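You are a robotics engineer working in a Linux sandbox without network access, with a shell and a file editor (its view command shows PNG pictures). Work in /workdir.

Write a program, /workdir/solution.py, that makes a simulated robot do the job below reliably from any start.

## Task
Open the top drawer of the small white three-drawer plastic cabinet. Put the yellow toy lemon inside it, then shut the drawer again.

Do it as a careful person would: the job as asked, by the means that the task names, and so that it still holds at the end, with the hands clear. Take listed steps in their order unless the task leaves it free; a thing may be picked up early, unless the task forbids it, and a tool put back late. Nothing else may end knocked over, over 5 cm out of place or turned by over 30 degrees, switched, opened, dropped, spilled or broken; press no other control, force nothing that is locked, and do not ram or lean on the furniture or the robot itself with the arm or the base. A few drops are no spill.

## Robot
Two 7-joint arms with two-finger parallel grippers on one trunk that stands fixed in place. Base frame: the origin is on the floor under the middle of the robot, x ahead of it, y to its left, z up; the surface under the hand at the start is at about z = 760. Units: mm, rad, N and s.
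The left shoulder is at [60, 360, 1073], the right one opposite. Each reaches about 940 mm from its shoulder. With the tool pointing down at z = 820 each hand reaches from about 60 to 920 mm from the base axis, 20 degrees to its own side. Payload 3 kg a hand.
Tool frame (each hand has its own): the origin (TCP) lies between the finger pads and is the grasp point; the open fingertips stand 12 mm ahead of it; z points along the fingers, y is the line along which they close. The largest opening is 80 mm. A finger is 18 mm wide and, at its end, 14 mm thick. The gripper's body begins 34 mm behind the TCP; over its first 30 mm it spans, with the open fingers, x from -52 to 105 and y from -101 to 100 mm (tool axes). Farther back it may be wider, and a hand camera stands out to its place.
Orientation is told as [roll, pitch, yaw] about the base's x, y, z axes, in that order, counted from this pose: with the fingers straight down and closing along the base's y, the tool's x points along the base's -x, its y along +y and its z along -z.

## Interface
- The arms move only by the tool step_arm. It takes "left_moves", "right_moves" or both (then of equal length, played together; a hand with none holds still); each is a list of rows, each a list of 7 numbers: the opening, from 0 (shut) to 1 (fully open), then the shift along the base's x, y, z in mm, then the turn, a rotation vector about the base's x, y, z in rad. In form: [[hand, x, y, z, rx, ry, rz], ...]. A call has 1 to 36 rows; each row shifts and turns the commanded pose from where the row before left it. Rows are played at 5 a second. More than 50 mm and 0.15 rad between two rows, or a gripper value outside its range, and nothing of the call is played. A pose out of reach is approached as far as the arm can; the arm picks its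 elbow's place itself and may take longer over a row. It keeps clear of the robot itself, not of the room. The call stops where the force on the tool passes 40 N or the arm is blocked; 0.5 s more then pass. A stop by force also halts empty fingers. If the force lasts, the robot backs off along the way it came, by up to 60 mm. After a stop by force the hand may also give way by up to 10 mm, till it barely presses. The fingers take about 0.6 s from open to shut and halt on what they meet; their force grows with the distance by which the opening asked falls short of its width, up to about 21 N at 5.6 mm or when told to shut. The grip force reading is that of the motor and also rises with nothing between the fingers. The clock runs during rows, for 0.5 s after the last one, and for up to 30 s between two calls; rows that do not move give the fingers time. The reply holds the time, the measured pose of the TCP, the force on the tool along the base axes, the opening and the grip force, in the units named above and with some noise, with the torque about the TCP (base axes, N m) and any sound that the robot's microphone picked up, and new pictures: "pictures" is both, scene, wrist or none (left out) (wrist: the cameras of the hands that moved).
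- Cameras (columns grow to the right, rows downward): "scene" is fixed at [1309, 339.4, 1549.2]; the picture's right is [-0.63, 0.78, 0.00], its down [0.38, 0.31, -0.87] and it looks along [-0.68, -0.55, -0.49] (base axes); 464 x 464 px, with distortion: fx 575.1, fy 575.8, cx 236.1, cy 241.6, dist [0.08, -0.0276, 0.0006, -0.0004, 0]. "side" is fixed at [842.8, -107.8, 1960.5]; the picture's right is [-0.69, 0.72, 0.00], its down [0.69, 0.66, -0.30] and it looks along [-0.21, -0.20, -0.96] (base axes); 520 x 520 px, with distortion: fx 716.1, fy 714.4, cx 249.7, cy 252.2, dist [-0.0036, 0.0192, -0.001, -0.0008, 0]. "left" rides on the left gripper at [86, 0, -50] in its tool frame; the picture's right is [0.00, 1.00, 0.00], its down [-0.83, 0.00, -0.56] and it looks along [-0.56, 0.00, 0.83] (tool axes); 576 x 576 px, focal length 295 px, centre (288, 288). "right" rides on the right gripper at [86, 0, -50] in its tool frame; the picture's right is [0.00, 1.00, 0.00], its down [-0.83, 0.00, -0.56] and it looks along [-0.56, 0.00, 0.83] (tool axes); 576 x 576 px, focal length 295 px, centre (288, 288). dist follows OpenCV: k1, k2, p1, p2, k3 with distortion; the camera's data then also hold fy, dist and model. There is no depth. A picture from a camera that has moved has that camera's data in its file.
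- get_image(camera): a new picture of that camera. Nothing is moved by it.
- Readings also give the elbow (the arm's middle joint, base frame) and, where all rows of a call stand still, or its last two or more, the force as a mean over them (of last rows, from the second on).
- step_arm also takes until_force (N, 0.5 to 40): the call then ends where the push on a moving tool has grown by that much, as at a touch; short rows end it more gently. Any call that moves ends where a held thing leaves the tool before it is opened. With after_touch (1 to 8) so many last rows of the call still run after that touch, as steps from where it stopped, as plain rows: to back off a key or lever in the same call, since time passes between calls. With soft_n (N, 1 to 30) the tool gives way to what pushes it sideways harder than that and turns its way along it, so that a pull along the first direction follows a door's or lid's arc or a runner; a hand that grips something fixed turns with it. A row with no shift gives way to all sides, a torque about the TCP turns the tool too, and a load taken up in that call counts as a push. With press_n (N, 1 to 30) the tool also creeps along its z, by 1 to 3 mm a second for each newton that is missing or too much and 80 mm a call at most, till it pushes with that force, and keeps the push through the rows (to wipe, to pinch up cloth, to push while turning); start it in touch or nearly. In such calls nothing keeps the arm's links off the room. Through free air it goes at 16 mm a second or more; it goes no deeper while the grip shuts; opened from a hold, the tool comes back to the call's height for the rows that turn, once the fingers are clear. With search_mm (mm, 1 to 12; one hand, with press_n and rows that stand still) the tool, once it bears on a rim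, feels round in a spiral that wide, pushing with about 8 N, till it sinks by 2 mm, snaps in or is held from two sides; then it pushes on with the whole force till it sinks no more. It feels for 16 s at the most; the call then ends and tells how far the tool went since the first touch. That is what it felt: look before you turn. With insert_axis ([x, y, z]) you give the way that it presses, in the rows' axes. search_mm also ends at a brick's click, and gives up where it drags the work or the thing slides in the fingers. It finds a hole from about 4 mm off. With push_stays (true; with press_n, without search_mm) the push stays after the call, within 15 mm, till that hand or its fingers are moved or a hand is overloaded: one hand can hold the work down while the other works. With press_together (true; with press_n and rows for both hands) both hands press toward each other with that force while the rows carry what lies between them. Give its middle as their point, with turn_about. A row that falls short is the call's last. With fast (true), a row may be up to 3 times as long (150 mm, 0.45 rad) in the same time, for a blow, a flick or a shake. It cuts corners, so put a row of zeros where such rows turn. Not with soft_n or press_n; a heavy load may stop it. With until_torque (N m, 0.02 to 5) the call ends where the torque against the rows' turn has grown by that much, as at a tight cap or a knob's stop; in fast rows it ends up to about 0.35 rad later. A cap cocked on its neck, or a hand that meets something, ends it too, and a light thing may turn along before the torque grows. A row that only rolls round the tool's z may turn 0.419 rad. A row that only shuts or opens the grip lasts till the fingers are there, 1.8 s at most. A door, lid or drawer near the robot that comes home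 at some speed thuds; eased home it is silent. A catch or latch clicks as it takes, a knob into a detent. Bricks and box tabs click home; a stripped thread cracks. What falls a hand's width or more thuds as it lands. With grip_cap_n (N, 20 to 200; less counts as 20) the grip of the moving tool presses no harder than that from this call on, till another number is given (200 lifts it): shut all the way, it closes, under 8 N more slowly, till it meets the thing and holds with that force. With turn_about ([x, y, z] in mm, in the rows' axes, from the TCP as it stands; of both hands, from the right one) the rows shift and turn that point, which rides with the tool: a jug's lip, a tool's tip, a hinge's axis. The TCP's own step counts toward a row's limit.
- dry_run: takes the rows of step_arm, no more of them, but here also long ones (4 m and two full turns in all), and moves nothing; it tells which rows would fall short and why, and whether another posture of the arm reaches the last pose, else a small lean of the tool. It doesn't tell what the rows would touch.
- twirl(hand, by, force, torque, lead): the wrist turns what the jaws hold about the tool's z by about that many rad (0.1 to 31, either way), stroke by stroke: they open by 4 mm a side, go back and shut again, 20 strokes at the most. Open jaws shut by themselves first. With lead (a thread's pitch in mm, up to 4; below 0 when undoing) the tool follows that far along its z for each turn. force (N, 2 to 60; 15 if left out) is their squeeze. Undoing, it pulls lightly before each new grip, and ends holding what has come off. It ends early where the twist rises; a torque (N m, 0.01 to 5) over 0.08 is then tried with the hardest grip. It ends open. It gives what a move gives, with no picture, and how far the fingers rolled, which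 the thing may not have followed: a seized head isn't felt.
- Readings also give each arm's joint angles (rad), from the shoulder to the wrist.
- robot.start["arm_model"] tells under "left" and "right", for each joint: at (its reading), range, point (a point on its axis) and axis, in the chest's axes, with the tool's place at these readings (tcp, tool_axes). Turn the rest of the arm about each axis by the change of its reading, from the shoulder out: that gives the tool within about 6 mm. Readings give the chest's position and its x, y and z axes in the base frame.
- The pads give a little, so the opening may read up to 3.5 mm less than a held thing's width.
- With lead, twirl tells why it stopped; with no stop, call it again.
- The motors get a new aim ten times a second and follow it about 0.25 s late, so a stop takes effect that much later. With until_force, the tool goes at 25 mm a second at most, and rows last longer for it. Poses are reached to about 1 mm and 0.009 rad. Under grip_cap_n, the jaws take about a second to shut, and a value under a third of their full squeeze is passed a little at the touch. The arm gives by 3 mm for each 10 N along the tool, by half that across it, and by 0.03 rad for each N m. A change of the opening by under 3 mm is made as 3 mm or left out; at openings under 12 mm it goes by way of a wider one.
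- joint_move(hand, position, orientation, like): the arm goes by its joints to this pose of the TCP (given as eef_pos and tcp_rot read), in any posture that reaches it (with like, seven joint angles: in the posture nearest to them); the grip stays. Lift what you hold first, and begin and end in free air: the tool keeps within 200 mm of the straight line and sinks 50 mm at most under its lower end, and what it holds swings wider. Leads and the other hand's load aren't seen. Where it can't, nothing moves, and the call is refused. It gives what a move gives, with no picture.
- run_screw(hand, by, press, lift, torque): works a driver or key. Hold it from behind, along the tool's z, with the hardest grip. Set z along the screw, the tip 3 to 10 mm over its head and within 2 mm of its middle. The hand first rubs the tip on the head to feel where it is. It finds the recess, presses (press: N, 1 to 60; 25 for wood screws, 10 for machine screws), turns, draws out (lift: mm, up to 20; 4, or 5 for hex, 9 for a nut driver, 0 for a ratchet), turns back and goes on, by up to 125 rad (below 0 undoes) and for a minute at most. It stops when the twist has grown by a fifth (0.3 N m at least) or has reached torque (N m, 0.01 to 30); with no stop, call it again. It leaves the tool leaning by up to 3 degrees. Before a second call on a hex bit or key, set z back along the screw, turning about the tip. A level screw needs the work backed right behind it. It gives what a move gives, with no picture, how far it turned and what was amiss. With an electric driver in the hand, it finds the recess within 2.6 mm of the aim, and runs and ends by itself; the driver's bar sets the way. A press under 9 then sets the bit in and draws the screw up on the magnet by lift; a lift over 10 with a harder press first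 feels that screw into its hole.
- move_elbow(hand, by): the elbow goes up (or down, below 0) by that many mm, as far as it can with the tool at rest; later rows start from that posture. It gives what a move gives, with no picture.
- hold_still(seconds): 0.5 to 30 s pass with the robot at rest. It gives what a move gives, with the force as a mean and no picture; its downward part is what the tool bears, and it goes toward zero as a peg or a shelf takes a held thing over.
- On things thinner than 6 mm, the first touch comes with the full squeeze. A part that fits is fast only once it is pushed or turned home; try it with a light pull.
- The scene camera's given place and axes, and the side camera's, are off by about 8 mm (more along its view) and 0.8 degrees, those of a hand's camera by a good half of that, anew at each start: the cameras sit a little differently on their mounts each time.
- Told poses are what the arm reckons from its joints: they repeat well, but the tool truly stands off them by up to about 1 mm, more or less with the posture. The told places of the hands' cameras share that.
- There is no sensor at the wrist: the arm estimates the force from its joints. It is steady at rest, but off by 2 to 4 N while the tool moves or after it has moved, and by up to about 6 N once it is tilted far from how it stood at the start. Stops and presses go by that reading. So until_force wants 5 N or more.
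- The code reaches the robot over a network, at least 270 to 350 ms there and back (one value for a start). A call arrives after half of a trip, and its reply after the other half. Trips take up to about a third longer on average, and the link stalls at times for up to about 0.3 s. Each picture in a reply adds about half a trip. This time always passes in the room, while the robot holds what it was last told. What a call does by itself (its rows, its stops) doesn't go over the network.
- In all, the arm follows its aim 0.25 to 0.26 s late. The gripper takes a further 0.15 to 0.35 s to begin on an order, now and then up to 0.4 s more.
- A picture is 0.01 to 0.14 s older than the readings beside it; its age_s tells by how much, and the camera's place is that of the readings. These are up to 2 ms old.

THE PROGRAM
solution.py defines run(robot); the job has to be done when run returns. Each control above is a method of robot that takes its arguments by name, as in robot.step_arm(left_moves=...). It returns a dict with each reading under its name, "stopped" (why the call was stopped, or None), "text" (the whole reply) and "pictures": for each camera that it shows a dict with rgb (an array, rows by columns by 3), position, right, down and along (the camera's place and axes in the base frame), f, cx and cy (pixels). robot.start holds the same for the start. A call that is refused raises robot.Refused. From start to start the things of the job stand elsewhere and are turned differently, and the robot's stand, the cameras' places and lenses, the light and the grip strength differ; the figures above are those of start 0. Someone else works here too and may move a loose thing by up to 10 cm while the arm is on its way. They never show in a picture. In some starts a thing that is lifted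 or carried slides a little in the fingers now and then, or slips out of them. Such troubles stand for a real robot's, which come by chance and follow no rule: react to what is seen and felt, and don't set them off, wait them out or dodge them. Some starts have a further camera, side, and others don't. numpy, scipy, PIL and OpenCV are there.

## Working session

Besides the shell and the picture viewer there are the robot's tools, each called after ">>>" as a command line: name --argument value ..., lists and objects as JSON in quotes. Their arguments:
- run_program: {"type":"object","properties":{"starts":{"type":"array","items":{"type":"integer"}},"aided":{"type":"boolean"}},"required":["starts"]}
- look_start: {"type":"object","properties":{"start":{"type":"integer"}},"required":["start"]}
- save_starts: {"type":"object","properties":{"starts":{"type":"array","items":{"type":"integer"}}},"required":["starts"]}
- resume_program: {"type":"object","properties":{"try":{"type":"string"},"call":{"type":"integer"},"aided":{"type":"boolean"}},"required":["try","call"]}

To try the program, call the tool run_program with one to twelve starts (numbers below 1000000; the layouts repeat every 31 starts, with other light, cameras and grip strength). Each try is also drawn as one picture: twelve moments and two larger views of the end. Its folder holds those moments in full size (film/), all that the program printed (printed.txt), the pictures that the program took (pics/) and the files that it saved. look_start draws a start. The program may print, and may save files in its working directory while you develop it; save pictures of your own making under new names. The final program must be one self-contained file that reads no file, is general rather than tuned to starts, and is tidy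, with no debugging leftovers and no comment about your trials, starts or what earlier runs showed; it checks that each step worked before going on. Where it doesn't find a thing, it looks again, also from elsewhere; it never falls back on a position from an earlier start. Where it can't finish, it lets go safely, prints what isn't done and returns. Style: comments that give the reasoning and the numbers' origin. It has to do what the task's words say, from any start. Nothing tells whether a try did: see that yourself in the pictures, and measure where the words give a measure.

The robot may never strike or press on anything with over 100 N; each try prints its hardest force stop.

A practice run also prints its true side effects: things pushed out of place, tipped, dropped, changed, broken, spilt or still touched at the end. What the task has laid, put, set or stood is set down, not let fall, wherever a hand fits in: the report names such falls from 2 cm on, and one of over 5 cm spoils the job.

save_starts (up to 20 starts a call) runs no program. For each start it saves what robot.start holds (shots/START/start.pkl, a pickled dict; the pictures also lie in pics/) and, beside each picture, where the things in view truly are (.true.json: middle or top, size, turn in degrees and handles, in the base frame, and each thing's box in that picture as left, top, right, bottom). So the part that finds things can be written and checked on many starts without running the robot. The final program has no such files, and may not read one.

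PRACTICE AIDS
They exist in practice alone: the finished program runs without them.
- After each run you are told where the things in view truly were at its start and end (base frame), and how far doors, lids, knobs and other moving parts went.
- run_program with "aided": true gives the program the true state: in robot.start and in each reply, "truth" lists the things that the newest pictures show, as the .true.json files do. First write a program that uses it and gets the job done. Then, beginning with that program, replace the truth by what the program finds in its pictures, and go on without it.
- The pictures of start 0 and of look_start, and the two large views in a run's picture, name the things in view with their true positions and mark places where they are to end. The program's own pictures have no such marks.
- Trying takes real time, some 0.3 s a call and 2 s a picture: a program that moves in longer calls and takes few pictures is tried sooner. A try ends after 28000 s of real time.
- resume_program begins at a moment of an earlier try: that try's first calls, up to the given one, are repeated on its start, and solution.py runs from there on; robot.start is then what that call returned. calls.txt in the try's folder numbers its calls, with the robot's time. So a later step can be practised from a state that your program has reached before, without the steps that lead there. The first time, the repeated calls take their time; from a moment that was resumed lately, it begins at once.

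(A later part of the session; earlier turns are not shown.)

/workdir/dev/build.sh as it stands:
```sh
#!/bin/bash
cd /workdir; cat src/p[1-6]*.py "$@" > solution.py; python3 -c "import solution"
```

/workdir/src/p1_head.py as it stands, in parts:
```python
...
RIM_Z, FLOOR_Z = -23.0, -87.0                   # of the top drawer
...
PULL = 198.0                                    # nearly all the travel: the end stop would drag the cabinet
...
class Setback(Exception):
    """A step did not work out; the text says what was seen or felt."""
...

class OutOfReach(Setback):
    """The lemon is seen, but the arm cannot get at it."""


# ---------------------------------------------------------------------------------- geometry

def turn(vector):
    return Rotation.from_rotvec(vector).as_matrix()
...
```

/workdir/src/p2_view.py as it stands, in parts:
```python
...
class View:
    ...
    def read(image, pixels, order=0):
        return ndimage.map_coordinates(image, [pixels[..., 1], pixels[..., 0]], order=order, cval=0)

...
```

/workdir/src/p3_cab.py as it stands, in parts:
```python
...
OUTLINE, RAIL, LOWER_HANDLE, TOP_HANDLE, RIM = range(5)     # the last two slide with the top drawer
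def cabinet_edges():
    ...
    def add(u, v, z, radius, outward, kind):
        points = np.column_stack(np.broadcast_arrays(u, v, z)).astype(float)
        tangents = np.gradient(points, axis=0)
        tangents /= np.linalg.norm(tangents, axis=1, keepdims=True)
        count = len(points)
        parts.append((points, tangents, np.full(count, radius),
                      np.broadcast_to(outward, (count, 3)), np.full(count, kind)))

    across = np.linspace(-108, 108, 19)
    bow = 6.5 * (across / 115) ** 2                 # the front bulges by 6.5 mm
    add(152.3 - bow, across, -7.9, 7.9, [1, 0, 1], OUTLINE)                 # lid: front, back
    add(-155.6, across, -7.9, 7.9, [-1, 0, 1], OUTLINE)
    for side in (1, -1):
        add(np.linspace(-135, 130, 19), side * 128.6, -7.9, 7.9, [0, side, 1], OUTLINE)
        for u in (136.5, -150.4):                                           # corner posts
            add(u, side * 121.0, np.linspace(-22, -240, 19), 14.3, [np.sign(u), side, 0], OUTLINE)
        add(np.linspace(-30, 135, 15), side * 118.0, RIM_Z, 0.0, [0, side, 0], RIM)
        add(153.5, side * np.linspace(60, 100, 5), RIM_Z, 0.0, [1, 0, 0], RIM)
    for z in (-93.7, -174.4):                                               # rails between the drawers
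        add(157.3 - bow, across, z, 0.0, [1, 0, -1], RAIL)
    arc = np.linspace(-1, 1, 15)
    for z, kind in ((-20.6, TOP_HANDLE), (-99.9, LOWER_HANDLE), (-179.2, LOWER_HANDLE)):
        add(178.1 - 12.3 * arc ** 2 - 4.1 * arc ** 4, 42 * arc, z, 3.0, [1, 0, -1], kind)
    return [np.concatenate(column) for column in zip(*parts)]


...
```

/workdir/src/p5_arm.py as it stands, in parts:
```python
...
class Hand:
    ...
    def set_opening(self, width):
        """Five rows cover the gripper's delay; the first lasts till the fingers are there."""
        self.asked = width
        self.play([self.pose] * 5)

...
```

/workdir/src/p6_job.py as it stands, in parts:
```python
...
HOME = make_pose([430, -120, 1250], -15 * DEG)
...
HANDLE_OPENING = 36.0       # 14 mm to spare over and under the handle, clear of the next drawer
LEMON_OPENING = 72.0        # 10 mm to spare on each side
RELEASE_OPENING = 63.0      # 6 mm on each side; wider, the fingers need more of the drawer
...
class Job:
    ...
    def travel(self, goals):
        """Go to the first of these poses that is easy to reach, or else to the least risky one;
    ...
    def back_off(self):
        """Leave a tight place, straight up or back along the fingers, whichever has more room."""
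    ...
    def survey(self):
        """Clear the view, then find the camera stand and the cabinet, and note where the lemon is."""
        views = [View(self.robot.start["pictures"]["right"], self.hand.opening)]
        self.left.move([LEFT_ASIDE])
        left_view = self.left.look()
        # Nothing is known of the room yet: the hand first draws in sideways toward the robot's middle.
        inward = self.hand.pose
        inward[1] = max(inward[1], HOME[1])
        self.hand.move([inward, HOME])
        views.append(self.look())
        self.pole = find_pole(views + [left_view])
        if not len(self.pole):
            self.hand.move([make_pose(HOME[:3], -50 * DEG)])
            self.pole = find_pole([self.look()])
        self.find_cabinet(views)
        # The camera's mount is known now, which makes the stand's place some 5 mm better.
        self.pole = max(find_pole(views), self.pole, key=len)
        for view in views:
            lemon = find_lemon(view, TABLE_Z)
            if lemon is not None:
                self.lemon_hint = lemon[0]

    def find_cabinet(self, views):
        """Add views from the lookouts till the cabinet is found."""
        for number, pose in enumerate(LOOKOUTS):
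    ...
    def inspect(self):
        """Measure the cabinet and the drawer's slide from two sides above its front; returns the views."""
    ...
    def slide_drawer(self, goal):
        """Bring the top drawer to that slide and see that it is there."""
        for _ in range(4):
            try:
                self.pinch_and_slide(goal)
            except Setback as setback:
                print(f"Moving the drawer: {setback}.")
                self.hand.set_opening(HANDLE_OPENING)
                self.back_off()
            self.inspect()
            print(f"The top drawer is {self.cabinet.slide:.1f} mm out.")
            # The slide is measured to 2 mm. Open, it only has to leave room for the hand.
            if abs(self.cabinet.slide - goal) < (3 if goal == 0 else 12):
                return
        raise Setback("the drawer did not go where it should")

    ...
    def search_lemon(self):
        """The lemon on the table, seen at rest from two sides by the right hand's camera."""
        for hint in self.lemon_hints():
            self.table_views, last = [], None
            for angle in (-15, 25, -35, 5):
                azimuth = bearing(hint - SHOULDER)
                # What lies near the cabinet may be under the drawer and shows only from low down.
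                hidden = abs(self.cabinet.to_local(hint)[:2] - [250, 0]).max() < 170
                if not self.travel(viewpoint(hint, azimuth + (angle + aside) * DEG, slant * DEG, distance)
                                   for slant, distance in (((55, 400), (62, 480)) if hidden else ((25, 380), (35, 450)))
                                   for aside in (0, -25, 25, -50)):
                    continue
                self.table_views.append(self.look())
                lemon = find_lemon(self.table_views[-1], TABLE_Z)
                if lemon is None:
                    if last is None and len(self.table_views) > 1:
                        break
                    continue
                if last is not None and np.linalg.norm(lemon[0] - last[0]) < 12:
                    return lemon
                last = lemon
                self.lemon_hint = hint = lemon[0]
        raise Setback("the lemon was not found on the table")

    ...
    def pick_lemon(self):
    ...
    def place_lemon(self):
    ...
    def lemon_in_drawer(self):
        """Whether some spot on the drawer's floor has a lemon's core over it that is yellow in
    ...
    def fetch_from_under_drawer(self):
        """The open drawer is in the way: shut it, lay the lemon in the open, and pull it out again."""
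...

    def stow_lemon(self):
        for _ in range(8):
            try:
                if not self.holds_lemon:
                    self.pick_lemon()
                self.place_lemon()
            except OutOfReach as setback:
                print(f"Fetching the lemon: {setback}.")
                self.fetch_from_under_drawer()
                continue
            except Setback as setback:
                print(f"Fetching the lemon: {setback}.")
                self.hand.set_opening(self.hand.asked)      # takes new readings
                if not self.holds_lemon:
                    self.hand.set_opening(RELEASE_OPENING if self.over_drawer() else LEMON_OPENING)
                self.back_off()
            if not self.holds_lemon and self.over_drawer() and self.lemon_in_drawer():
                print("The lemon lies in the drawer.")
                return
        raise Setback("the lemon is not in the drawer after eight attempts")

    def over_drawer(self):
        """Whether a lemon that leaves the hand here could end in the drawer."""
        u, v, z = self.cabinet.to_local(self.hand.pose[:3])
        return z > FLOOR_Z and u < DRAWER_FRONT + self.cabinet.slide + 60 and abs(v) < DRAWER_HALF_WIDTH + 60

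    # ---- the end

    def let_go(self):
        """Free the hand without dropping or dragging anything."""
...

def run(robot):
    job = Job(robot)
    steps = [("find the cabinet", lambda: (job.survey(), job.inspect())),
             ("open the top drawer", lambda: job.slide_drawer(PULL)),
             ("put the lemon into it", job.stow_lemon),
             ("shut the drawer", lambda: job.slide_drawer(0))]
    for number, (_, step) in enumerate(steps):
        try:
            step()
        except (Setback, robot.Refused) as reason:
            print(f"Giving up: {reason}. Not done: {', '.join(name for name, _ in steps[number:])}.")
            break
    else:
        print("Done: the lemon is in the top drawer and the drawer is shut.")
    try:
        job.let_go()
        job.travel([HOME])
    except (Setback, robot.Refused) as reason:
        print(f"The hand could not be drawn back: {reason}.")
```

```bash
cd /workdir && python3 - <<'EOF'
import re
p='src/p3_cab.py'; s=open(p).read()
s=s.replace("""        add(np.linspace(-30, 135, 15), side * 118.0, RIM_Z, 0.0, [0, side, 0], RIM)
        add(153.5, side * np.linspace(60, 100, 5), RIM_Z, 0.0, [1, 0, 0], RIM)
""","""        add(np.linspace(-30, 135, 15), side * 118.3, -22.1, 0.0, [0, side, 0], RIM)
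        add(154.4, side * np.linspace(60, 100, 5), -22.1, 0.0, [1, 0, 0], RIM)
""")
open(p,'w').write(s)

p='src/p1_head.py'; s=open(p).read()
s=s.replace('''class OutOfReach(Setback):
    """The lemon is seen, but the arm cannot get at it."""
''','''class OutOfReach(Setback):
    """The lemon is seen, but the arm cannot get at it."""


class NotFound(Setback):
    """The whole table was searched for the lemon."""
''')
open(p,'w').write(s)

p='src/p6_job.py'; s=open(p).read()
s=s.replace('raise Setback("the lemon was not found on the table")','raise NotFound("the lemon was not found on the table")')
old=s[s.index("    def stow_lemon(self):"):s.index("    def over_drawer(self):")]
new='''    def stow_lemon(self):
        """Pick and place till the lemon is seen in the drawer; a slip or a moved lemon costs one round."""
        searches = 0
        for _ in range(8):
            lost = False
            try:
                if not self.holds_lemon:
                    self.pick_lemon()
                self.place_lemon()
            except OutOfReach as setback:
                print(f"Fetching the lemon: {setback}.")
                self.fetch_from_under_drawer()
                continue
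            except Setback as setback:
                print(f"Fetching the lemon: {setback}.")
                lost = isinstance(setback, NotFound)
                self.hand.set_opening(self.hand.asked)      # takes new readings
                if not self.holds_lemon:
                    self.hand.set_opening(RELEASE_OPENING if self.over_drawer() else LEMON_OPENING)
                self.back_off()
            if not self.holds_lemon and (lost or self.over_drawer()) and self.lemon_in_drawer():
                print("The lemon lies in the drawer.")
                return
            searches += lost
            if searches == 2:
                raise NotFound("the lemon is neither on the table nor in the drawer")
        raise Setback("the lemon is not in the drawer after eight attempts")

'''
s=s.replace(old,new)
old=s[s.index("def run(robot):"):]
new='''def run(robot):
    job, not_done = Job(robot), []

    def attempt(name, step, possible=True):
        try:
            if possible:
                step()
                return True
        except (Setback, robot.Refused) as reason:
            print(f"Giving up trying to {name}: {reason}.")
        not_done.append(name)
        return False

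    found = attempt("find the cabinet", job.survey)
    opened = attempt("open the top drawer", lambda: job.slide_drawer(PULL), found)
    attempt("put the lemon into it", job.stow_lemon, opened)
    # Even without the lemon the drawer is not left standing open.
    attempt("shut the drawer", lambda: job.slide_drawer(0), attempt("let go", job.let_go) and opened)
    attempt("draw the hand back", job.withdraw)
    print(f"Not done: {', '.join(not_done)}." if not_done
          else "Done: the lemon is in the top drawer and the drawer is shut.")
'''
s=s.replace(old,new)
s=s.replace('''            self.hand.set_opening(HANDLE_OPENING)
        self.back_off()

''','''            self.hand.set_opening(HANDLE_OPENING)
        self.back_off()

    def withdraw(self):
        self.let_go()
        self.travel([HOME])

''')
s=s.replace('''            if lemon is not None:
                self.lemon_hint = lemon[0]

    def find_cabinet''','''            if lemon is not None:
                self.lemon_hint = lemon[0]
        self.inspect()

    def find_cabinet''')
open(p,'w').write(s)
EOF
dev/build.sh dev/dbg.py; tail -n 75 src/p6_job.py | head -80
```

```text
        except Setback as setback:
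            print(f"Moving the lemon into the open: {setback}.")
            self.let_go()
        self.slide_drawer(PULL)

    def stow_lemon(self):
        """Pick and place till the lemon is seen in the drawer; a slip or a moved lemon costs one round."""
        searches = 0
        for _ in range(8):
            lost = False
            try:
                if not self.holds_lemon:
                    self.pick_lemon()
                self.place_lemon()
            except OutOfReach as setback:
                print(f"Fetching the lemon: {setback}.")
                self.fetch_from_under_drawer()
                continue
            except Setback as setback:
                print(f"Fetching the lemon: {setback}.")
                lost = isinstance(setback, NotFound)
                self.hand.set_opening(self.hand.asked)      # takes new readings
                if not self.holds_lemon:
                    self.hand.set_opening(RELEASE_OPENING if self.over_drawer() else LEMON_OPENING)
                self.back_off()
            if not self.holds_lemon and (lost or self.over_drawer()) and self.lemon_in_drawer():
                print("The lemon lies in the drawer.")
                return
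            searches += lost
            if searches == 2:
                raise NotFound("the lemon is neither on the table nor in the drawer")
        raise Setback("the lemon is not in the drawer after eight attempts")

    def over_drawer(self):
        """Whether a lemon that leaves the hand here could end in the drawer."""
        u, v, z = self.cabinet.to_local(self.hand.pose[:3])
        return z > FLOOR_Z and u < DRAWER_FRONT + self.cabinet.slide + 60 and abs(v) < DRAWER_HALF_WIDTH + 60

    # ---- the end

    def let_go(self):
        """Free the hand without dropping or dragging anything."""
        if self.holds_lemon:
            self.back_off()
            self.put_on_table()
        elif self.hand.asked == 0:
            self.hand.set_opening(HANDLE_OPENING)
        self.back_off()

    def withdraw(self):
        self.let_go()
        self.travel([HOME])


def run(robot):
    job, not_done = Job(robot), []

    def attempt(name, step, possible=True):
        try:
            if possible:
                step()
                return True
        except (Setback, robot.Refused) as reason:
            print(f"Giving up trying to {name}: {reason}.")
        not_done.append(name)
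        return False

    found = attempt("find the cabinet", job.survey)
    opened = attempt("open the top drawer", lambda: job.slide_drawer(PULL), found)
    attempt("put the lemon into it", job.stow_lemon, opened)
    # Even without the lemon the drawer is not left standing open.
    attempt("shut the drawer", lambda: job.slide_drawer(0), attempt("let go", job.let_go) and opened)
    attempt("draw the hand back", job.withdraw)
    print(f"Not done: {', '.join(not_done)}." if not_done
          else "Done: the lemon is in the top drawer and the drawer is shut.")
```

>>> run_program --starts '[113,114,115,116,117,118,119,120,121,123]'

```text
start 113: the program ran to its end; ended at 199 s after 67 calls; force stops 0; side effects: none; picture: runs/014_start113/film.png
truly, at the start (base frame, mm): top plastic drawer middle [1052.0, -334.0, 976.0], slid to 0.0 (shut 0.0, open 210.0); toy lemon middle [521.0, -288.0, 785.0], turned 98.0 degrees; top plastic drawer inside top [1020.0, -298.0, 963.0], turned -138.0 degrees; side depth camera middle [441.0, -487.0, 1262.0], turned to 27.0 degrees (shut 0.0, open 55.0); side camera plug middle [466.0, -512.0, 1231.0], turned -90.0 degrees; tilt lock knob middle [413.0, -485.0, 1233.0], turned to 0.0 degrees (shut 0.0, open 90.0); camera pan head middle [423.0, -502.0, 1215.0], turned to -0.0 degrees (shut 0.0, open 35.0); pan lock knob middle [430.0, -523.0, 1212.0], turned to 0.0 degrees (shut 0.0, open 90.0); side camera cable middle [406.0, -578.0, 922.0]
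truly, at the end (base frame, mm): top plastic drawer middle [1053.0, -335.0, 976.0], slid to -0.0 (shut 0.0, open 210.0); toy lemon middle [951.0, -324.0, 988.0], turned 42.0 degrees; top plastic drawer inside top [1021.0, -299.0, 963.0], turned -138.0 degrees; tilt lock knob middle [413.0, -485.0, 1233.0], turned to 0.0 degrees (shut 0.0, open 90.0); side depth camera middle [441.0, -487.0, 1262.0], turned to 27.0 degrees (shut 0.0, open 55.0); camera pan head middle [423.0, -502.0, 1215.0], turned to -0.0 degrees (shut 0.0, open 35.0); side camera plug middle [466.0, -512.0, 1231.0], turned -90.0 degrees; pan lock knob middle [430.0, -523.0, 1212.0], turned to 0.0 degrees (shut 0.0, open 90.0)
truly, parts that move: top plastic drawer slides from 0 (shut) to 210 (open) mm: 0 at the start, 0 to 197.7 on the way, -0 at the end; side depth camera turns from 0 (shut) to 55 (open) degrees: 27 at the start, 27 to 27 on the way, 27 at the end; tilt lock knob turns from 0 (shut) to 90 (open) degrees: 0 at the start, 0 to 0 on the way, 0 at the end; camera pan head turns from 0 (shut) to 35 (open) degrees: -0 at the start, -0 to -0 on the way, -0 at the end; pan lock knob turns from 0 (shut) to 90 (open) degrees: 0 at the start, 0 to 0 on the way, 0 at the end; middle plastic drawer slides from 0 (shut) to 210 (open) mm: 0 at the start, 0 to 0 on the way, 0 at the end; bottom plastic drawer slides from 0 (shut) to 210 (open) mm: 0 at the start, 0 to 0 on the way, 0 at the end; recorder power switch turns from -11 (shut) to 11 (open) degrees: -11 at the start, -11 to -11 on the way, -11 at the end
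The top drawer is 198.2 mm out.
The lemon lies in the drawer.
The top drawer is 0.2 mm out.
Done: the lemon is in the top drawer and the drawer is shut.

start 114: the program ran to its end; ended at 197 s after 68 calls; force stops 0; side effects: none; picture: runs/014_start114/film.png
truly, at the start (base frame, mm): top plastic drawer middle [1052.0, -284.0, 976.0], slid to 0.0 (shut 0.0, open 210.0); toy lemon middle [497.0, -169.0, 785.0], turned 122.0 degrees; top plastic drawer inside top [1020.0, -248.0, 963.0], turned -138.0 degrees; side depth camera middle [441.0, -437.0, 1262.0], turned to 27.0 degrees (shut 0.0, open 55.0); side camera plug middle [466.0, -462.0, 1231.0], turned -90.0 degrees; camera pan head middle [423.0, -452.0, 1215.0], turned to -0.0 degrees (shut 0.0, open 35.0); pan lock knob middle [430.0, -473.0, 1212.0], turned to 0.0 degrees (shut 0.0, open 90.0); side camera cable middle [406.0, -528.0, 922.0]
truly, at the end (base frame, mm): top plastic drawer middle [1052.0, -284.0, 976.0], slid to -0.0 (shut 0.0, open 210.0); toy lemon middle [965.0, -286.0, 988.0], turned 45.0 degrees; top plastic drawer inside top [1020.0, -248.0, 963.0], turned -138.0 degrees; tilt lock knob middle [413.0, -435.0, 1233.0], turned to 0.0 degrees (shut 0.0, open 90.0); side depth camera middle [441.0, -437.0, 1262.0], turned to 27.0 degrees (shut 0.0, open 55.0); camera pan head middle [423.0, -452.0, 1215.0], turned to -0.0 degrees (shut 0.0, open 35.0); side camera plug middle [466.0, -462.0, 1231.0], turned -90.0 degrees; pan lock knob middle [430.0, -473.0, 1212.0], turned to 0.0 degrees (shut 0.0, open 90.0)
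truly, parts that move: top plastic drawer slides from 0 (shut) to 210 (open) mm: 0 at the start, 0 to 197.1 on the way, -0 at the end; side depth camera turns from 0 (shut) to 55 (open) degrees: 27 at the start, 27 to 27 on the way, 27 at the end; camera pan head turns from 0 (shut) to 35 (open) degrees: -0 at the start, -0 to -0 on the way, -0 at the end; pan lock knob turns from 0 (shut) to 90 (open) degrees: 0 at the start, 0 to 0 on the way, 0 at the end; middle plastic drawer slides from 0 (shut) to 210 (open) mm: 0 at the start, 0 to 0 on the way, 0 at the end; bottom plastic drawer slides from 0 (shut) to 210 (open) mm: 0 at the start, 0 to 0 on the way, 0 at the end; recorder power switch turns from -11 (shut) to 11 (open) degrees: -11 at the start, -11 to -11 on the way, -11 at the end; record button slides from 0 (shut) to 2 (open) mm: -0 at the start, -0 to -0 on the way, -0 at the end
The top drawer is 197.4 mm out.
The lemon lies in the drawer.
The top drawer is 0.2 mm out.
Done: the lemon is in the top drawer and the drawer is shut.

start 115: the program ran to its end; ended at 197 s after 67 calls; force stops 0; side effects: none; picture: runs/014_start115/film.png
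truly, at the start (base frame, mm): top plastic drawer middle [1052.0, -384.0, 976.0], slid to 0.0 (shut 0.0, open 210.0); toy lemon middle [506.0, -397.0, 785.0], turned -16.0 degrees; top plastic drawer inside top [1020.0, -348.0, 963.0], turned -138.0 degrees; tilt lock knob middle [413.0, -535.0, 1233.0], turned to 0.0 degrees (shut 0.0, open 90.0); camera pan head middle [423.0, -552.0, 1215.0], turned to -0.0 degrees (shut 0.0, open 35.0); side depth camera middle [441.0, -537.0, 1262.0], turned to 27.0 degrees (shut 0.0, open 55.0); pan lock knob middle [430.0, -573.0, 1212.0], turned to 0.0 degrees (shut 0.0, open 90.0); side camera plug middle [466.0, -562.0, 1231.0], turned -90.0 degrees; memory stick middle [339.0, -479.0, 839.0], turned -90.0 degrees; side camera cable middle [407.0, -628.0, 922.0]; recorder power switch middle [279.0, -479.0, 824.0], turned to -11.0 degrees (shut -11.0, open 11.0); recorder cable plug middle [334.0, -539.0, 839.0], turned -90.0 degrees; toy eggplant middle [572.0, -97.0, 776.0], turned -81.0 degrees; camera recorder middle [305.0, -545.0, 791.0], turned -90.0 degrees; record button middle [279.0, -605.0, 823.0], slid to -0.0 (shut 0.0, open 2.0); toy carrot middle [636.0, -178.0, 780.0], turned -20.0 degrees
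truly, at the end (base frame, mm): top plastic drawer middle [1052.0, -384.0, 976.0], slid to 0.0 (shut 0.0, open 210.0); toy lemon middle [952.0, -373.0, 988.0], turned 42.0 degrees; top plastic drawer inside top [1020.0, -348.0, 963.0], turned -138.0 degrees; tilt lock knob middle [413.0, -535.0, 1233.0], turned to 0.0 degrees (shut 0.0, open 90.0); side depth camera middle [441.0, -537.0, 1262.0], turned to 27.0 degrees (shut 0.0, open 55.0); camera pan head middle [423.0, -552.0, 1215.0], turned to -0.0 degrees (shut 0.0, open 35.0); side camera plug middle [466.0, -562.0, 1231.0], turned -90.0 degrees
truly, parts that move: top plastic drawer slides from 0 (shut) to 210 (open) mm: 0 at the start, 0 to 197.3 on the way, 0 at the end; tilt lock knob turns from 0 (shut) to 90 (open) degrees: 0 at the start, 0 to 0 on the way, 0 at the end; camera pan head turns from 0 (shut) to 35 (open) degrees: -0 at the start, -0 to -0 on the way, -0 at the end; side depth camera turns from 0 (shut) to 55 (open) degrees: 27 at the start, 27 to 27 on the way, 27 at the end; pan lock knob turns from 0 (shut) to 90 (open) degrees: 0 at the start, 0 to 0 on the way, 0 at the end; recorder power switch turns from -11 (shut) to 11 (open) degrees: -11 at the start, -11 to -11 on the way, -11 at the end; record button slides from 0 (shut) to 2 (open) mm: -0 at the start, -0 to -0 on the way, -0 at the end; middle plastic drawer slides from 0 (shut) to 210 (open) mm: 0 at the start, 0 to 0.1 on the way, 0.1 at the end
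The top drawer is 196.7 mm out.
The lemon lies in the drawer.
The top drawer is 0.0 mm out.
Done: the lemon is in the top drawer and the drawer is shut.

start 116: the program ran to its end; ended at 201 s after 68 calls; force stops 0; side effects: none; picture: runs/014_start116/film.png
truly, at the start (base frame, mm): top plastic drawer middle [1052.0, -334.0, 976.0], slid to 0.0 (shut 0.0, open 210.0); toy lemon middle [639.0, -343.0, 785.0], turned 58.0 degrees; camera pan head middle [423.0, -502.0, 1215.0], turned to -0.0 degrees (shut 0.0, open 35.0); side depth camera middle [441.0, -487.0, 1262.0], turned to 27.0 degrees (shut 0.0, open 55.0); side camera plug middle [466.0, -512.0, 1231.0], turned -90.0 degrees; memory stick middle [339.0, -429.0, 839.0], turned -90.0 degrees; side camera cable middle [406.0, -578.0, 922.0]; recorder cable plug middle [334.0, -489.0, 839.0], turned -90.0 degrees; recorder power switch middle [279.0, -429.0, 824.0], turned to -11.0 degrees (shut -11.0, open 11.0); camera recorder middle [305.0, -495.0, 791.0], turned -90.0 degrees; record button middle [279.0, -555.0, 823.0], slid to -0.0 (shut 0.0, open 2.0)
truly, at the end (base frame, mm): top plastic drawer middle [1053.0, -334.0, 976.0], slid to 0.3 (shut 0.0, open 210.0); toy lemon middle [953.0, -323.0, 988.0], turned 44.0 degrees; top plastic drawer inside top [1021.0, -298.0, 963.0], turned -138.0 degrees; side depth camera middle [441.0, -487.0, 1262.0], turned to 27.0 degrees (shut 0.0, open 55.0); camera pan head middle [423.0, -502.0, 1215.0], turned to -0.0 degrees (shut 0.0, open 35.0); side camera plug middle [466.0, -512.0, 1231.0], turned -90.0 degrees
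truly, parts that move: top plastic drawer slides from 0 (shut) to 210 (open) mm: 0 at the start, 0 to 195.8 on the way, 0.3 at the end; camera pan head turns from 0 (shut) to 35 (open) degrees: -0 at the start, -0 to -0 on the way, -0 at the end; side depth camera turns from 0 (shut) to 55 (open) degrees: 27 at the start, 27 to 27 on the way, 27 at the end; recorder power switch turns from -11 (shut) to 11 (open) degrees: -11 at the start, -11 to -11 on the way, -11 at the end; record button slides from 0 (shut) to 2 (open) mm: -0 at the start, -0 to -0 on the way, -0 at the end; middle plastic drawer slides from 0 (shut) to 210 (open) mm: 0 at the start, 0 to 0.1 on the way, 0.1 at the end; bottom plastic drawer slides from 0 (shut) to 210 (open) mm: 0 at the start, 0 to 0.1 on the way, 0.1 at the end
The top drawer is 195.2 mm out.
The lemon lies in the drawer.
The top drawer is 0.0 mm out.
Done: the lemon is in the top drawer and the drawer is shut.

start 117: the program ran to its end; ended at 192 s after 65 calls; force stops 0; side effects: none; picture: runs/014_start117/film.png
truly, at the start (base frame, mm): top plastic drawer middle [1052.0, -384.0, 976.0], slid to 0.0 (shut 0.0, open 210.0); toy lemon middle [589.0, -276.0, 785.0], turned -10.0 degrees; top plastic drawer inside top [1020.0, -348.0, 963.0], turned -138.0 degrees; side depth camera middle [441.0, -537.0, 1262.0], turned to 27.0 degrees (shut 0.0, open 55.0); side camera plug middle [466.0, -562.0, 1231.0], turned -90.0 degrees; camera pan head middle [423.0, -552.0, 1215.0], turned to -0.0 degrees (shut 0.0, open 35.0); side camera cable middle [407.0, -628.0, 922.0]
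truly, at the end (base frame, mm): top plastic drawer middle [1052.0, -383.0, 976.0], slid to 0.0 (shut 0.0, open 210.0); toy lemon middle [950.0, -380.0, 988.0], turned 38.0 degrees; top plastic drawer inside top [1020.0, -348.0, 963.0], turned -138.0 degrees; tilt lock knob middle [413.0, -535.0, 1233.0], turned to 0.0 degrees (shut 0.0, open 90.0); side depth camera middle [441.0, -537.0, 1262.0], turned to 27.0 degrees (shut 0.0, open 55.0); camera pan head middle [423.0, -552.0, 1215.0], turned to -0.0 degrees (shut 0.0, open 35.0); side camera plug middle [466.0, -562.0, 1231.0], turned -90.0 degrees
truly, parts that move: top plastic drawer slides from 0 (shut) to 210 (open) mm: 0 at the start, 0 to 197.2 on the way, 0 at the end; side depth camera turns from 0 (shut) to 55 (open) degrees: 27 at the start, 27 to 27 on the way, 27 at the end; camera pan head turns from 0 (shut) to 35 (open) degrees: -0 at the start, -0 to -0 on the way, -0 at the end; middle plastic drawer slides from 0 (shut) to 210 (open) mm: 0 at the start, 0 to 0 on the way, 0 at the end; bottom plastic drawer slides from 0 (shut) to 210 (open) mm: 0 at the start, 0 to 0 on the way, 0 at the end; recorder power switch turns from -11 (shut) to 11 (open) degrees: -11 at the start, -11 to -11 on the way, -11 at the end; tilt lock knob turns from 0 (shut) to 90 (open) degrees: 0 at the start, 0 to 0 on the way, 0 at the end
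The top drawer is 196.9 mm out.
The lemon lies in the drawer.
The top drawer is 0.0 mm out.
Done: the lemon is in the top drawer and the drawer is shut.

start 118: the program ran to its end; ended at 198 s after 69 calls; force stops 0; side effects: none; picture: runs/014_start118/film.png
truly, at the start (base frame, mm): top plastic drawer middle [1052.0, -334.0, 976.0], slid to 0.0 (shut 0.0, open 210.0); toy lemon middle [526.0, -242.0, 785.0], turned 166.0 degrees; top plastic drawer inside top [1020.0, -298.0, 963.0], turned -138.0 degrees; side camera cable middle [407.0, -578.0, 922.0]; memory stick middle [339.0, -429.0, 839.0], turned -90.0 degrees; recorder cable plug middle [334.0, -489.0, 839.0], turned -90.0 degrees; toy eggplant middle [572.0, -47.0, 776.0], turned -81.0 degrees; recorder power switch middle [279.0, -429.0, 824.0], turned to -11.0 degrees (shut -11.0, open 11.0)
truly, at the end (base frame, mm): top plastic drawer middle [1051.0, -333.0, 976.0], slid to 0.0 (shut 0.0, open 210.0); toy lemon middle [952.0, -323.0, 988.0], turned -138.0 degrees; top plastic drawer inside top [1019.0, -297.0, 963.0], turned -138.0 degrees; tilt lock knob middle [413.0, -485.0, 1233.0], turned to 0.0 degrees (shut 0.0, open 90.0); side depth camera middle [441.0, -487.0, 1262.0], turned to 27.0 degrees (shut 0.0, open 55.0); camera pan head middle [423.0, -502.0, 1215.0], turned to -0.0 degrees (shut 0.0, open 35.0); side camera plug middle [466.0, -512.0, 1231.0], turned -90.0 degrees; pan lock knob middle [430.0, -523.0, 1212.0], turned to 0.0 degrees (shut 0.0, open 90.0)
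truly, parts that move: top plastic drawer slides from 0 (shut) to 210 (open) mm: 0 at the start, 0 to 196 on the way, 0 at the end; recorder power switch turns from -11 (shut) to 11 (open) degrees: -11 at the start, -11 to -11 on the way, -11 at the end; middle plastic drawer slides from 0 (shut) to 210 (open) mm: 0 at the start, 0 to 0 on the way, 0 at the end; bottom plastic drawer slides from 0 (shut) to 210 (open) mm: 0 at the start, 0 to 0 on the way, 0 at the end; record button slides from 0 (shut) to 2 (open) mm: -0 at the start, -0 to -0 on the way, -0 at the end; tilt lock knob turns from 0 (shut) to 90 (open) degrees: 0 at the start, 0 to 0 on the way, 0 at the end; side depth camera turns from 0 (shut) to 55 (open) degrees: 27 at the start, 27 to 27 on the way, 27 at the end; camera pan head turns from 0 (shut) to 35 (open) degrees: -0 at the start, -0 to -0 on the way, -0 at the end
The top drawer is 195.5 mm out.
The lemon lies in the drawer.
The top drawer is 0.0 mm out.
Done: the lemon is in the top drawer and the drawer is shut.

start 119: the program ran to its end; ended at 193 s after 66 calls; force stops 0; side effects: none; picture: runs/014_start119/film.png
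truly, at the start (base frame, mm): top plastic drawer middle [1052.0, -334.0, 976.0], slid to 0.0 (shut 0.0, open 210.0); toy lemon middle [493.0, -248.0, 785.0], turned 39.0 degrees; side depth camera middle [441.0, -487.0, 1262.0], turned to 27.0 degrees (shut 0.0, open 55.0); side camera cable middle [406.0, -578.0, 922.0]; memory stick middle [339.0, -429.0, 839.0], turned -90.0 degrees; recorder cable plug middle [334.0, -489.0, 839.0], turned -90.0 degrees
truly, at the end (base frame, mm): top plastic drawer middle [1052.0, -334.0, 976.0], slid to 0.0 (shut 0.0, open 210.0); toy lemon middle [952.0, -323.0, 988.0], turned 42.0 degrees; top plastic drawer inside top [1020.0, -298.0, 963.0], turned -138.0 degrees; tilt lock knob middle [413.0, -485.0, 1233.0], turned to 0.0 degrees (shut 0.0, open 90.0); side depth camera middle [441.0, -487.0, 1262.0], turned to 27.0 degrees (shut 0.0, open 55.0); camera pan head middle [423.0, -502.0, 1215.0], turned to -0.0 degrees (shut 0.0, open 35.0); side camera plug middle [466.0, -512.0, 1231.0], turned -90.0 degrees; pan lock knob middle [430.0, -523.0, 1212.0], turned to 0.0 degrees (shut 0.0, open 90.0)
truly, parts that move: top plastic drawer slides from 0 (shut) to 210 (open) mm: 0 at the start, 0 to 197.1 on the way, 0 at the end; side depth camera turns from 0 (shut) to 55 (open) degrees: 27 at the start, 27 to 27 on the way, 27 at the end; middle plastic drawer slides from 0 (shut) to 210 (open) mm: 0 at the start, 0 to 0 on the way, 0 at the end; bottom plastic drawer slides from 0 (shut) to 210 (open) mm: 0 at the start, 0 to 0 on the way, 0 at the end; recorder power switch turns from -11 (shut) to 11 (open) degrees: -11 at the start, -11 to -11 on the way, -11 at the end; record button slides from 0 (shut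) to 2 (open) mm: -0 at the start, -0 to -0 on the way, -0 at the end; tilt lock knob turns from 0 (shut) to 90 (open) degrees: 0 at the start, 0 to 0 on the way, 0 at the end; camera pan head turns from 0 (shut) to 35 (open) degrees: -0 at the start, -0 to -0 on the way, -0 at the end
The top drawer is 196.8 mm out.
The lemon lies in the drawer.
The top drawer is 0.0 mm out.
Done: the lemon is in the top drawer and the drawer is shut.

start 120: the program ran to its end; ended at 196 s after 69 calls; force stops 0; side effects: none; picture: runs/014_start120/film.png
truly, at the start (base frame, mm): top plastic drawer middle [1052.0, -284.0, 976.0], slid to 0.0 (shut 0.0, open 210.0); toy lemon middle [557.0, -217.0, 785.0], turned 40.0 degrees; top plastic drawer inside top [1020.0, -248.0, 963.0], turned -138.0 degrees; side depth camera middle [441.0, -437.0, 1262.0], turned to 27.0 degrees (shut 0.0, open 55.0); tilt lock knob middle [413.0, -435.0, 1233.0], turned to 0.0 degrees (shut 0.0, open 90.0); side camera plug middle [466.0, -462.0, 1231.0], turned -90.0 degrees; camera pan head middle [423.0, -452.0, 1215.0], turned to -0.0 degrees (shut 0.0, open 35.0); pan lock knob middle [430.0, -473.0, 1212.0], turned to 0.0 degrees (shut 0.0, open 90.0); side camera cable middle [406.0, -528.0, 922.0]; memory stick middle [339.0, -379.0, 839.0], turned -90.0 degrees
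truly, at the end (base frame, mm): top plastic drawer middle [1052.0, -284.0, 976.0], slid to -0.0 (shut 0.0, open 210.0); toy lemon middle [955.0, -275.0, 988.0], turned 43.0 degrees; top plastic drawer inside top [1020.0, -248.0, 963.0], turned -138.0 degrees; tilt lock knob middle [413.0, -435.0, 1233.0], turned to 0.0 degrees (shut 0.0, open 90.0); side depth camera middle [441.0, -437.0, 1262.0], turned to 27.0 degrees (shut 0.0, open 55.0); camera pan head middle [423.0, -452.0, 1215.0], turned to -0.0 degrees (shut 0.0, open 35.0); side camera plug middle [466.0, -462.0, 1231.0], turned -90.0 degrees; pan lock knob middle [430.0, -473.0, 1212.0], turned to 0.0 degrees (shut 0.0, open 90.0)
truly, parts that move: top plastic drawer slides from 0 (shut) to 210 (open) mm: 0 at the start, 0 to 197.3 on the way, -0 at the end; side depth camera turns from 0 (shut) to 55 (open) degrees: 27 at the start, 27 to 27 on the way, 27 at the end; tilt lock knob turns from 0 (shut) to 90 (open) degrees: 0 at the start, 0 to 0 on the way, 0 at the end; camera pan head turns from 0 (shut) to 35 (open) degrees: -0 at the start, -0 to -0 on the way, -0 at the end; pan lock knob turns from 0 (shut) to 90 (open) degrees: 0 at the start, 0 to 0 on the way, 0 at the end; middle plastic drawer slides from 0 (shut) to 210 (open) mm: 0 at the start, 0 to 0 on the way, 0 at the end; bottom plastic drawer slides from 0 (shut) to 210 (open) mm: 0 at the start, 0 to 0.1 on the way, 0.1 at the end; recorder power switch turns from -11 (shut) to 11 (open) degrees: -11 at the start, -11 to -11 on the way, -11 at the end
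The top drawer is 197.5 mm out.
The lemon lies in the drawer.
The top drawer is 0.0 mm out.
Done: the lemon is in the top drawer and the drawer is shut.

start 121: the program ran to its end; ended at 199 s after 68 calls; force stops 0; side effects: none; picture: runs/014_start121/film.png
truly, at the start (base frame, mm): top plastic drawer middle [1052.0, -284.0, 976.0], slid to 0.0 (shut 0.0, open 210.0); toy lemon middle [496.0, -104.0, 785.0], turned 162.0 degrees; side depth camera middle [441.0, -437.0, 1262.0], turned to 27.0 degrees (shut 0.0, open 55.0); camera pan head middle [423.0, -452.0, 1215.0], turned to -0.0 degrees (shut 0.0, open 35.0); side camera plug middle [466.0, -462.0, 1231.0], turned -90.0 degrees; pan lock knob middle [430.0, -473.0, 1212.0], turned to 0.0 degrees (shut 0.0, open 90.0); side camera cable middle [407.0, -528.0, 922.0]; memory stick middle [339.0, -379.0, 839.0], turned -90.0 degrees; recorder cable plug middle [334.0, -439.0, 839.0], turned -90.0 degrees; recorder power switch middle [279.0, -379.0, 824.0], turned to -11.0 degrees (shut -11.0, open 11.0)
truly, at the end (base frame, mm): top plastic drawer middle [1052.0, -284.0, 976.0], slid to 0.0 (shut 0.0, open 210.0); toy lemon middle [951.0, -280.0, 988.0], turned -139.0 degrees; top plastic drawer inside top [1020.0, -248.0, 963.0], turned -138.0 degrees; side depth camera middle [441.0, -437.0, 1262.0], turned to 27.0 degrees (shut 0.0, open 55.0); camera pan head middle [423.0, -452.0, 1215.0], turned to -0.0 degrees (shut 0.0, open 35.0); side camera plug middle [466.0, -462.0, 1231.0], turned -90.0 degrees; pan lock knob middle [430.0, -473.0, 1212.0], turned to 0.0 degrees (shut 0.0, open 90.0)
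truly, parts that move: top plastic drawer slides from 0 (shut) to 210 (open) mm: 0 at the start, 0 to 198.4 on the way, 0 at the end; side depth camera turns from 0 (shut) to 55 (open) degrees: 27 at the start, 27 to 27 on the way, 27 at the end; camera pan head turns from 0 (shut) to 35 (open) degrees: -0 at the start, -0 to -0 on the way, -0 at the end; pan lock knob turns from 0 (shut) to 90 (open) degrees: 0 at the start, 0 to 0 on the way, 0 at the end; recorder power switch turns from -11 (shut) to 11 (open) degrees: -11 at the start, -11 to -11 on the way, -11 at the end; middle plastic drawer slides from 0 (shut) to 210 (open) mm: 0 at the start, 0 to 0 on the way, 0 at the end; bottom plastic drawer slides from 0 (shut) to 210 (open) mm: 0 at the start, 0 to 0 on the way, 0 at the end
The top drawer is 198.4 mm out.
The lemon lies in the drawer.
The top drawer is 0.1 mm out.
Done: the lemon is in the top drawer and the drawer is shut.

start 123: the program ran to its end; ended at 194 s after 64 calls; force stops 0; side effects: none; picture: runs/014_start123/film.png
truly, at the start (base frame, mm): top plastic drawer middle [1052.0, -384.0, 976.0], slid to 0.0 (shut 0.0, open 210.0); toy lemon middle [541.0, -385.0, 785.0], turned 138.0 degrees; side depth camera middle [441.0, -537.0, 1262.0], turned to 27.0 degrees (shut 0.0, open 55.0); camera pan head middle [423.0, -552.0, 1215.0], turned to -0.0 degrees (shut 0.0, open 35.0); side camera plug middle [466.0, -562.0, 1231.0], turned -90.0 degrees; pan lock knob middle [430.0, -573.0, 1212.0], turned to 0.0 degrees (shut 0.0, open 90.0); side camera cable middle [407.0, -628.0, 922.0]; memory stick middle [339.0, -479.0, 839.0], turned -90.0 degrees; recorder cable plug middle [334.0, -539.0, 839.0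], turned -90.0 degrees; recorder power switch middle [279.0, -479.0, 824.0], turned to -11.0 degrees (shut -11.0, open 11.0)
truly, at the end (base frame, mm): top plastic drawer middle [1052.0, -384.0, 976.0], slid to 0.0 (shut 0.0, open 210.0); toy lemon middle [952.0, -374.0, 988.0], turned -138.0 degrees; top plastic drawer inside top [1020.0, -348.0, 963.0], turned -138.0 degrees; side depth camera middle [441.0, -537.0, 1262.0], turned to 27.0 degrees (shut 0.0, open 55.0); camera pan head middle [423.0, -552.0, 1215.0], turned to -0.0 degrees (shut 0.0, open 35.0); side camera plug middle [466.0, -562.0, 1231.0], turned -90.0 degrees
truly, parts that move: top plastic drawer slides from 0 (shut) to 210 (open) mm: 0 at the start, 0 to 197.3 on the way, 0 at the end; side depth camera turns from 0 (shut) to 55 (open) degrees: 27 at the start, 27 to 27 on the way, 27 at the end; camera pan head turns from 0 (shut) to 35 (open) degrees: -0 at the start, -0 to -0 on the way, -0 at the end; pan lock knob turns from 0 (shut) to 90 (open) degrees: 0 at the start, 0 to 0 on the way, 0 at the end; recorder power switch turns from -11 (shut) to 11 (open) degrees: -11 at the start, -11 to -11 on the way, -11 at the end; middle plastic drawer slides from 0 (shut) to 210 (open) mm: 0 at the start, 0 to 0.1 on the way, 0.1 at the end; bottom plastic drawer slides from 0 (shut) to 210 (open) mm: 0 at the start, 0 to 0.1 on the way, 0.1 at the end; record button slides from 0 (shut) to 2 (open) mm: -0 at the start, -0 to -0 on the way, -0 at the end
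The top drawer is 197.5 mm out.
The lemon lies in the drawer.
The top drawer is 0.0 mm out.
Done: the lemon is in the top drawer and the drawer is shut.
```

```bash
cd /workdir && for d in runs/014_*; do echo $d; grep -E "held|L " $d/dbg.txt | cut -c1-260; done
```

```text
runs/014_start113
 L 519.9,-288.7,786,97; L 520.5,-289.1,786,98; L -; L -;  fit [1052.5 -336.3 1050. ] 131.88 s0.0 g0.8 [91, 97, 63, 83, 0] True
 L 520.2,-288.0,786,99; L 520.0,-288.7,786,95;  grasp [ 520.  -288.7  788.5] [ 0. -0. 95.] 1 17 0.8s
 L 520.5,-289.7,786,98; L 521.2,-289.9,786,98;  t110 grip 0 49.9 [ 521.2 -289.9  787.9] [0.8 1.3 2.3]
  held [-2.1 -0.6  3.7]
  held [-2.7 -0.4  3.8]
runs/014_start114
 L 496.5,-168.6,786,120; L 496.9,-168.0,786,122; L -; L -;  t21 posture [ 79.  45. -27. 105. -29. 151. 124.] err [-1. -0.  2.  0. -1.  0.  0.]
 L 496.9,-169.3,786,123; L 496.9,-169.5,786,121;  grasp [ 496.9 -169.5  788.5] [ -0.    0.  120.7] 1 18 0.8s
 L 497.0,-170.2,786,121; L 497.0,-169.9,786,120;  t107 grip 0 49.8 [ 497.  -170.1  788.6] [0.4 0.7 0.5]
  held [-3.6  0.6  6.1]
  held [-4.3 -0.3  5.6]
runs/014_start115
 L 506.3,-395.4,786,165; L 506.7,-394.8,786,164; L -; L 504.2,-397.2,786,170;  fit [1054.1 -383.3 1050. ] 131.95 s0.0 g1.0 [92, 97, 77, 83, 0] True
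 L 507.3,-397.8,786,162; L 507.2,-397.7,786,164;  grasp [ 507.2 -397.7  788.5] [ -0.    0.  -16.1] 1 18 0.8s
 L 506.6,-397.3,786,164; L 507.1,-397.1,786,164;  t104 grip 0 49.7 [ 507.4 -397.4  788.8] [-0.2  0.  -0.6]
  held [-0.1 -0.6  3.9]
  held [-1.2 -0.3  4.8]
runs/014_start116
 L 640.2,-338.9,786,59; L 640.7,-338.5,786,61; L 639.9,-338.4,786,61; L 641.2,-339.2,786,57;  fit [1054.6 -333.6 1050. ] 132.06 s0.0 g0.8 [93, 99, 85, 100, 0] True
 L 639.0,-342.6,786,57;  t85 posture [-109.  -42.  108.  225.   41.   98.   -1.] err [ 0. -0. -1.  0.  1. -0. -1.]
 L 639.6,-342.9,786,56;  grasp [ 639.6 -342.9  788.5] [ 0.   0.  55.8] 3 122 2.4s
 L 638.7,-342.7,786,59; L 638.2,-342.9,786,59;  t110 grip 0 49.6 [ 638.2 -342.6  788. ] [ 0.5 -1.9  0.3]
  held [-2.   0.3  5.3]
  held [-3.1  0.1  5.7]
runs/014_start117
 L 588.8,-273.7,786,173; L 588.6,-273.7,786,168; L -; L 590.2,-273.9,786,167;  fit [1053.8 -383.2 1050. ] 131.97 s0.0 g1.0 [92, 99, 77, 87, 0] True
 L 588.9,-275.0,786,170; L 589.1,-275.3,786,174;  grasp [ 588.6 -275.2  788.5] [10.  -1.  -5.6] 1 14 0.7s
 L 589.1,-275.3,786,170; L 590.3,-275.2,786,170;  t103 grip 0 50.3 [ 589.8 -275.4  788.5] [ 0.1 -0.5 -1.3]
  held [-2.4  1.6  6.3]
  held [-3.6  0.4  6. ]
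runs/014_start118
 L 525.5,-241.5,786,167; L 526.2,-240.7,786,165; L -; L -;  t22 posture [ 77.  45. -24. 105. -31. 151. 125.] err [-1. -0.  2.  1. -1.  0.  0.]
 L 527.1,-241.4,786,166;  t91 posture [  6. -51.  23. 255.   8.  95.  24.] err [ 1. -0. -1.  0. -0.  0. -0.]
 L 526.7,-241.8,786,168;  grasp [ 526.7 -241.8  788.5] [  0.   -0.  -11.6] 1 15 0.7s
 L 526.6,-241.4,786,167; L 527.0,-241.3,786,166;  t111 grip 0 49.9 [ 527.  -241.   788.1] [1.8 0.3 0.8]
  held [-1.6  0.5  4.3]
  held [-2.2  0.   5.2]
runs/014_start119
 L 492.0,-247.5,786,41; L 493.0,-247.7,786,40; L -; L -;  fit [1053.5 -335.4 1050. ] 132.07 s0.0 g0.8 [93, 97, 78, 80, 0] True
 L 493.1,-247.9,786,38; L 493.0,-247.8,786,40;  grasp [ 493.  -247.8  788.5] [ 0.   0.  39.6] 1 14 0.7s
 L 492.6,-248.0,786,41; L 492.7,-248.0,786,40;  t102 grip 0 49.8 [ 492.8 -247.8  787.7] [-0.1 -0.3  0.6]
  held [-1.5  0.5  3.7]
  held [-2.   0.3  4.9]
runs/014_start120
 L 555.6,-218.1,786,40; L 556.2,-218.5,786,41; L -; L -;  t21 posture [ 79.  45. -28. 105. -29. 151. 124.] err [-0. -0.  1.  1. -1. -0.  0.]
 L 556.7,-217.8,786,40; L 556.4,-217.9,786,40;  grasp [ 556.4 -217.9  788.5] [ 0.   0.  40.2] 1 14 0.9s
 L 556.4,-217.8,786,41; L 557.0,-217.4,786,40;  t108 grip 0 49.5 [ 556.6 -217.4  787.5] [ 0.7 -1.   2.2]
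  held [-1.3 -0.6  4. ]
  held [-2.3 -0.5  4.2]
runs/014_start121
 L 495.2,-103.3,786,165; L 495.8,-103.6,786,163; L -; L -;  fit [1054.  -284.2 1050. ] 132.01 s0.0 g0.8 [90, 100, 68, 63, 0] True
 L 496.5,-104.1,786,164; L 496.8,-104.1,786,162;  grasp [ 496.3 -103.9  788.5] [  9.5  -3.  -17.7] 1 19 0.7s
 L 496.7,-104.0,786,161; L 497.2,-104.1,786,162;  t111 grip 0 49.5 [ 497.1 -103.2  789. ] [ 0.4 -0.1  0.6]
  held [-2.  -0.4  4.8]
  held [-2.5 -1.4  5. ]
runs/014_start123
 L 540.6,-387.5,786,140; L 541.1,-386.4,786,135; L -; L 541.6,-386.7,786,138;  fit [1054.3 -386.  1050. ] 131.89 s0.0 g1.0 [91, 97, 52, 73, 0] True
 L 540.9,-385.3,786,139; L 541.0,-384.9,786,138;  grasp [ 541.  -384.9  788.5] [  0.   -0.  -42.5] 1 14 0.7s
 L 540.6,-384.8,786,137; L 540.4,-384.4,786,138;  t104 grip 0 49.9 [ 539.8 -384.4  788. ] [ 0.8  1.  -0.1]
  held [-2.3 -0.   4.5]
  held [-2.8  0.2  4.6]
```

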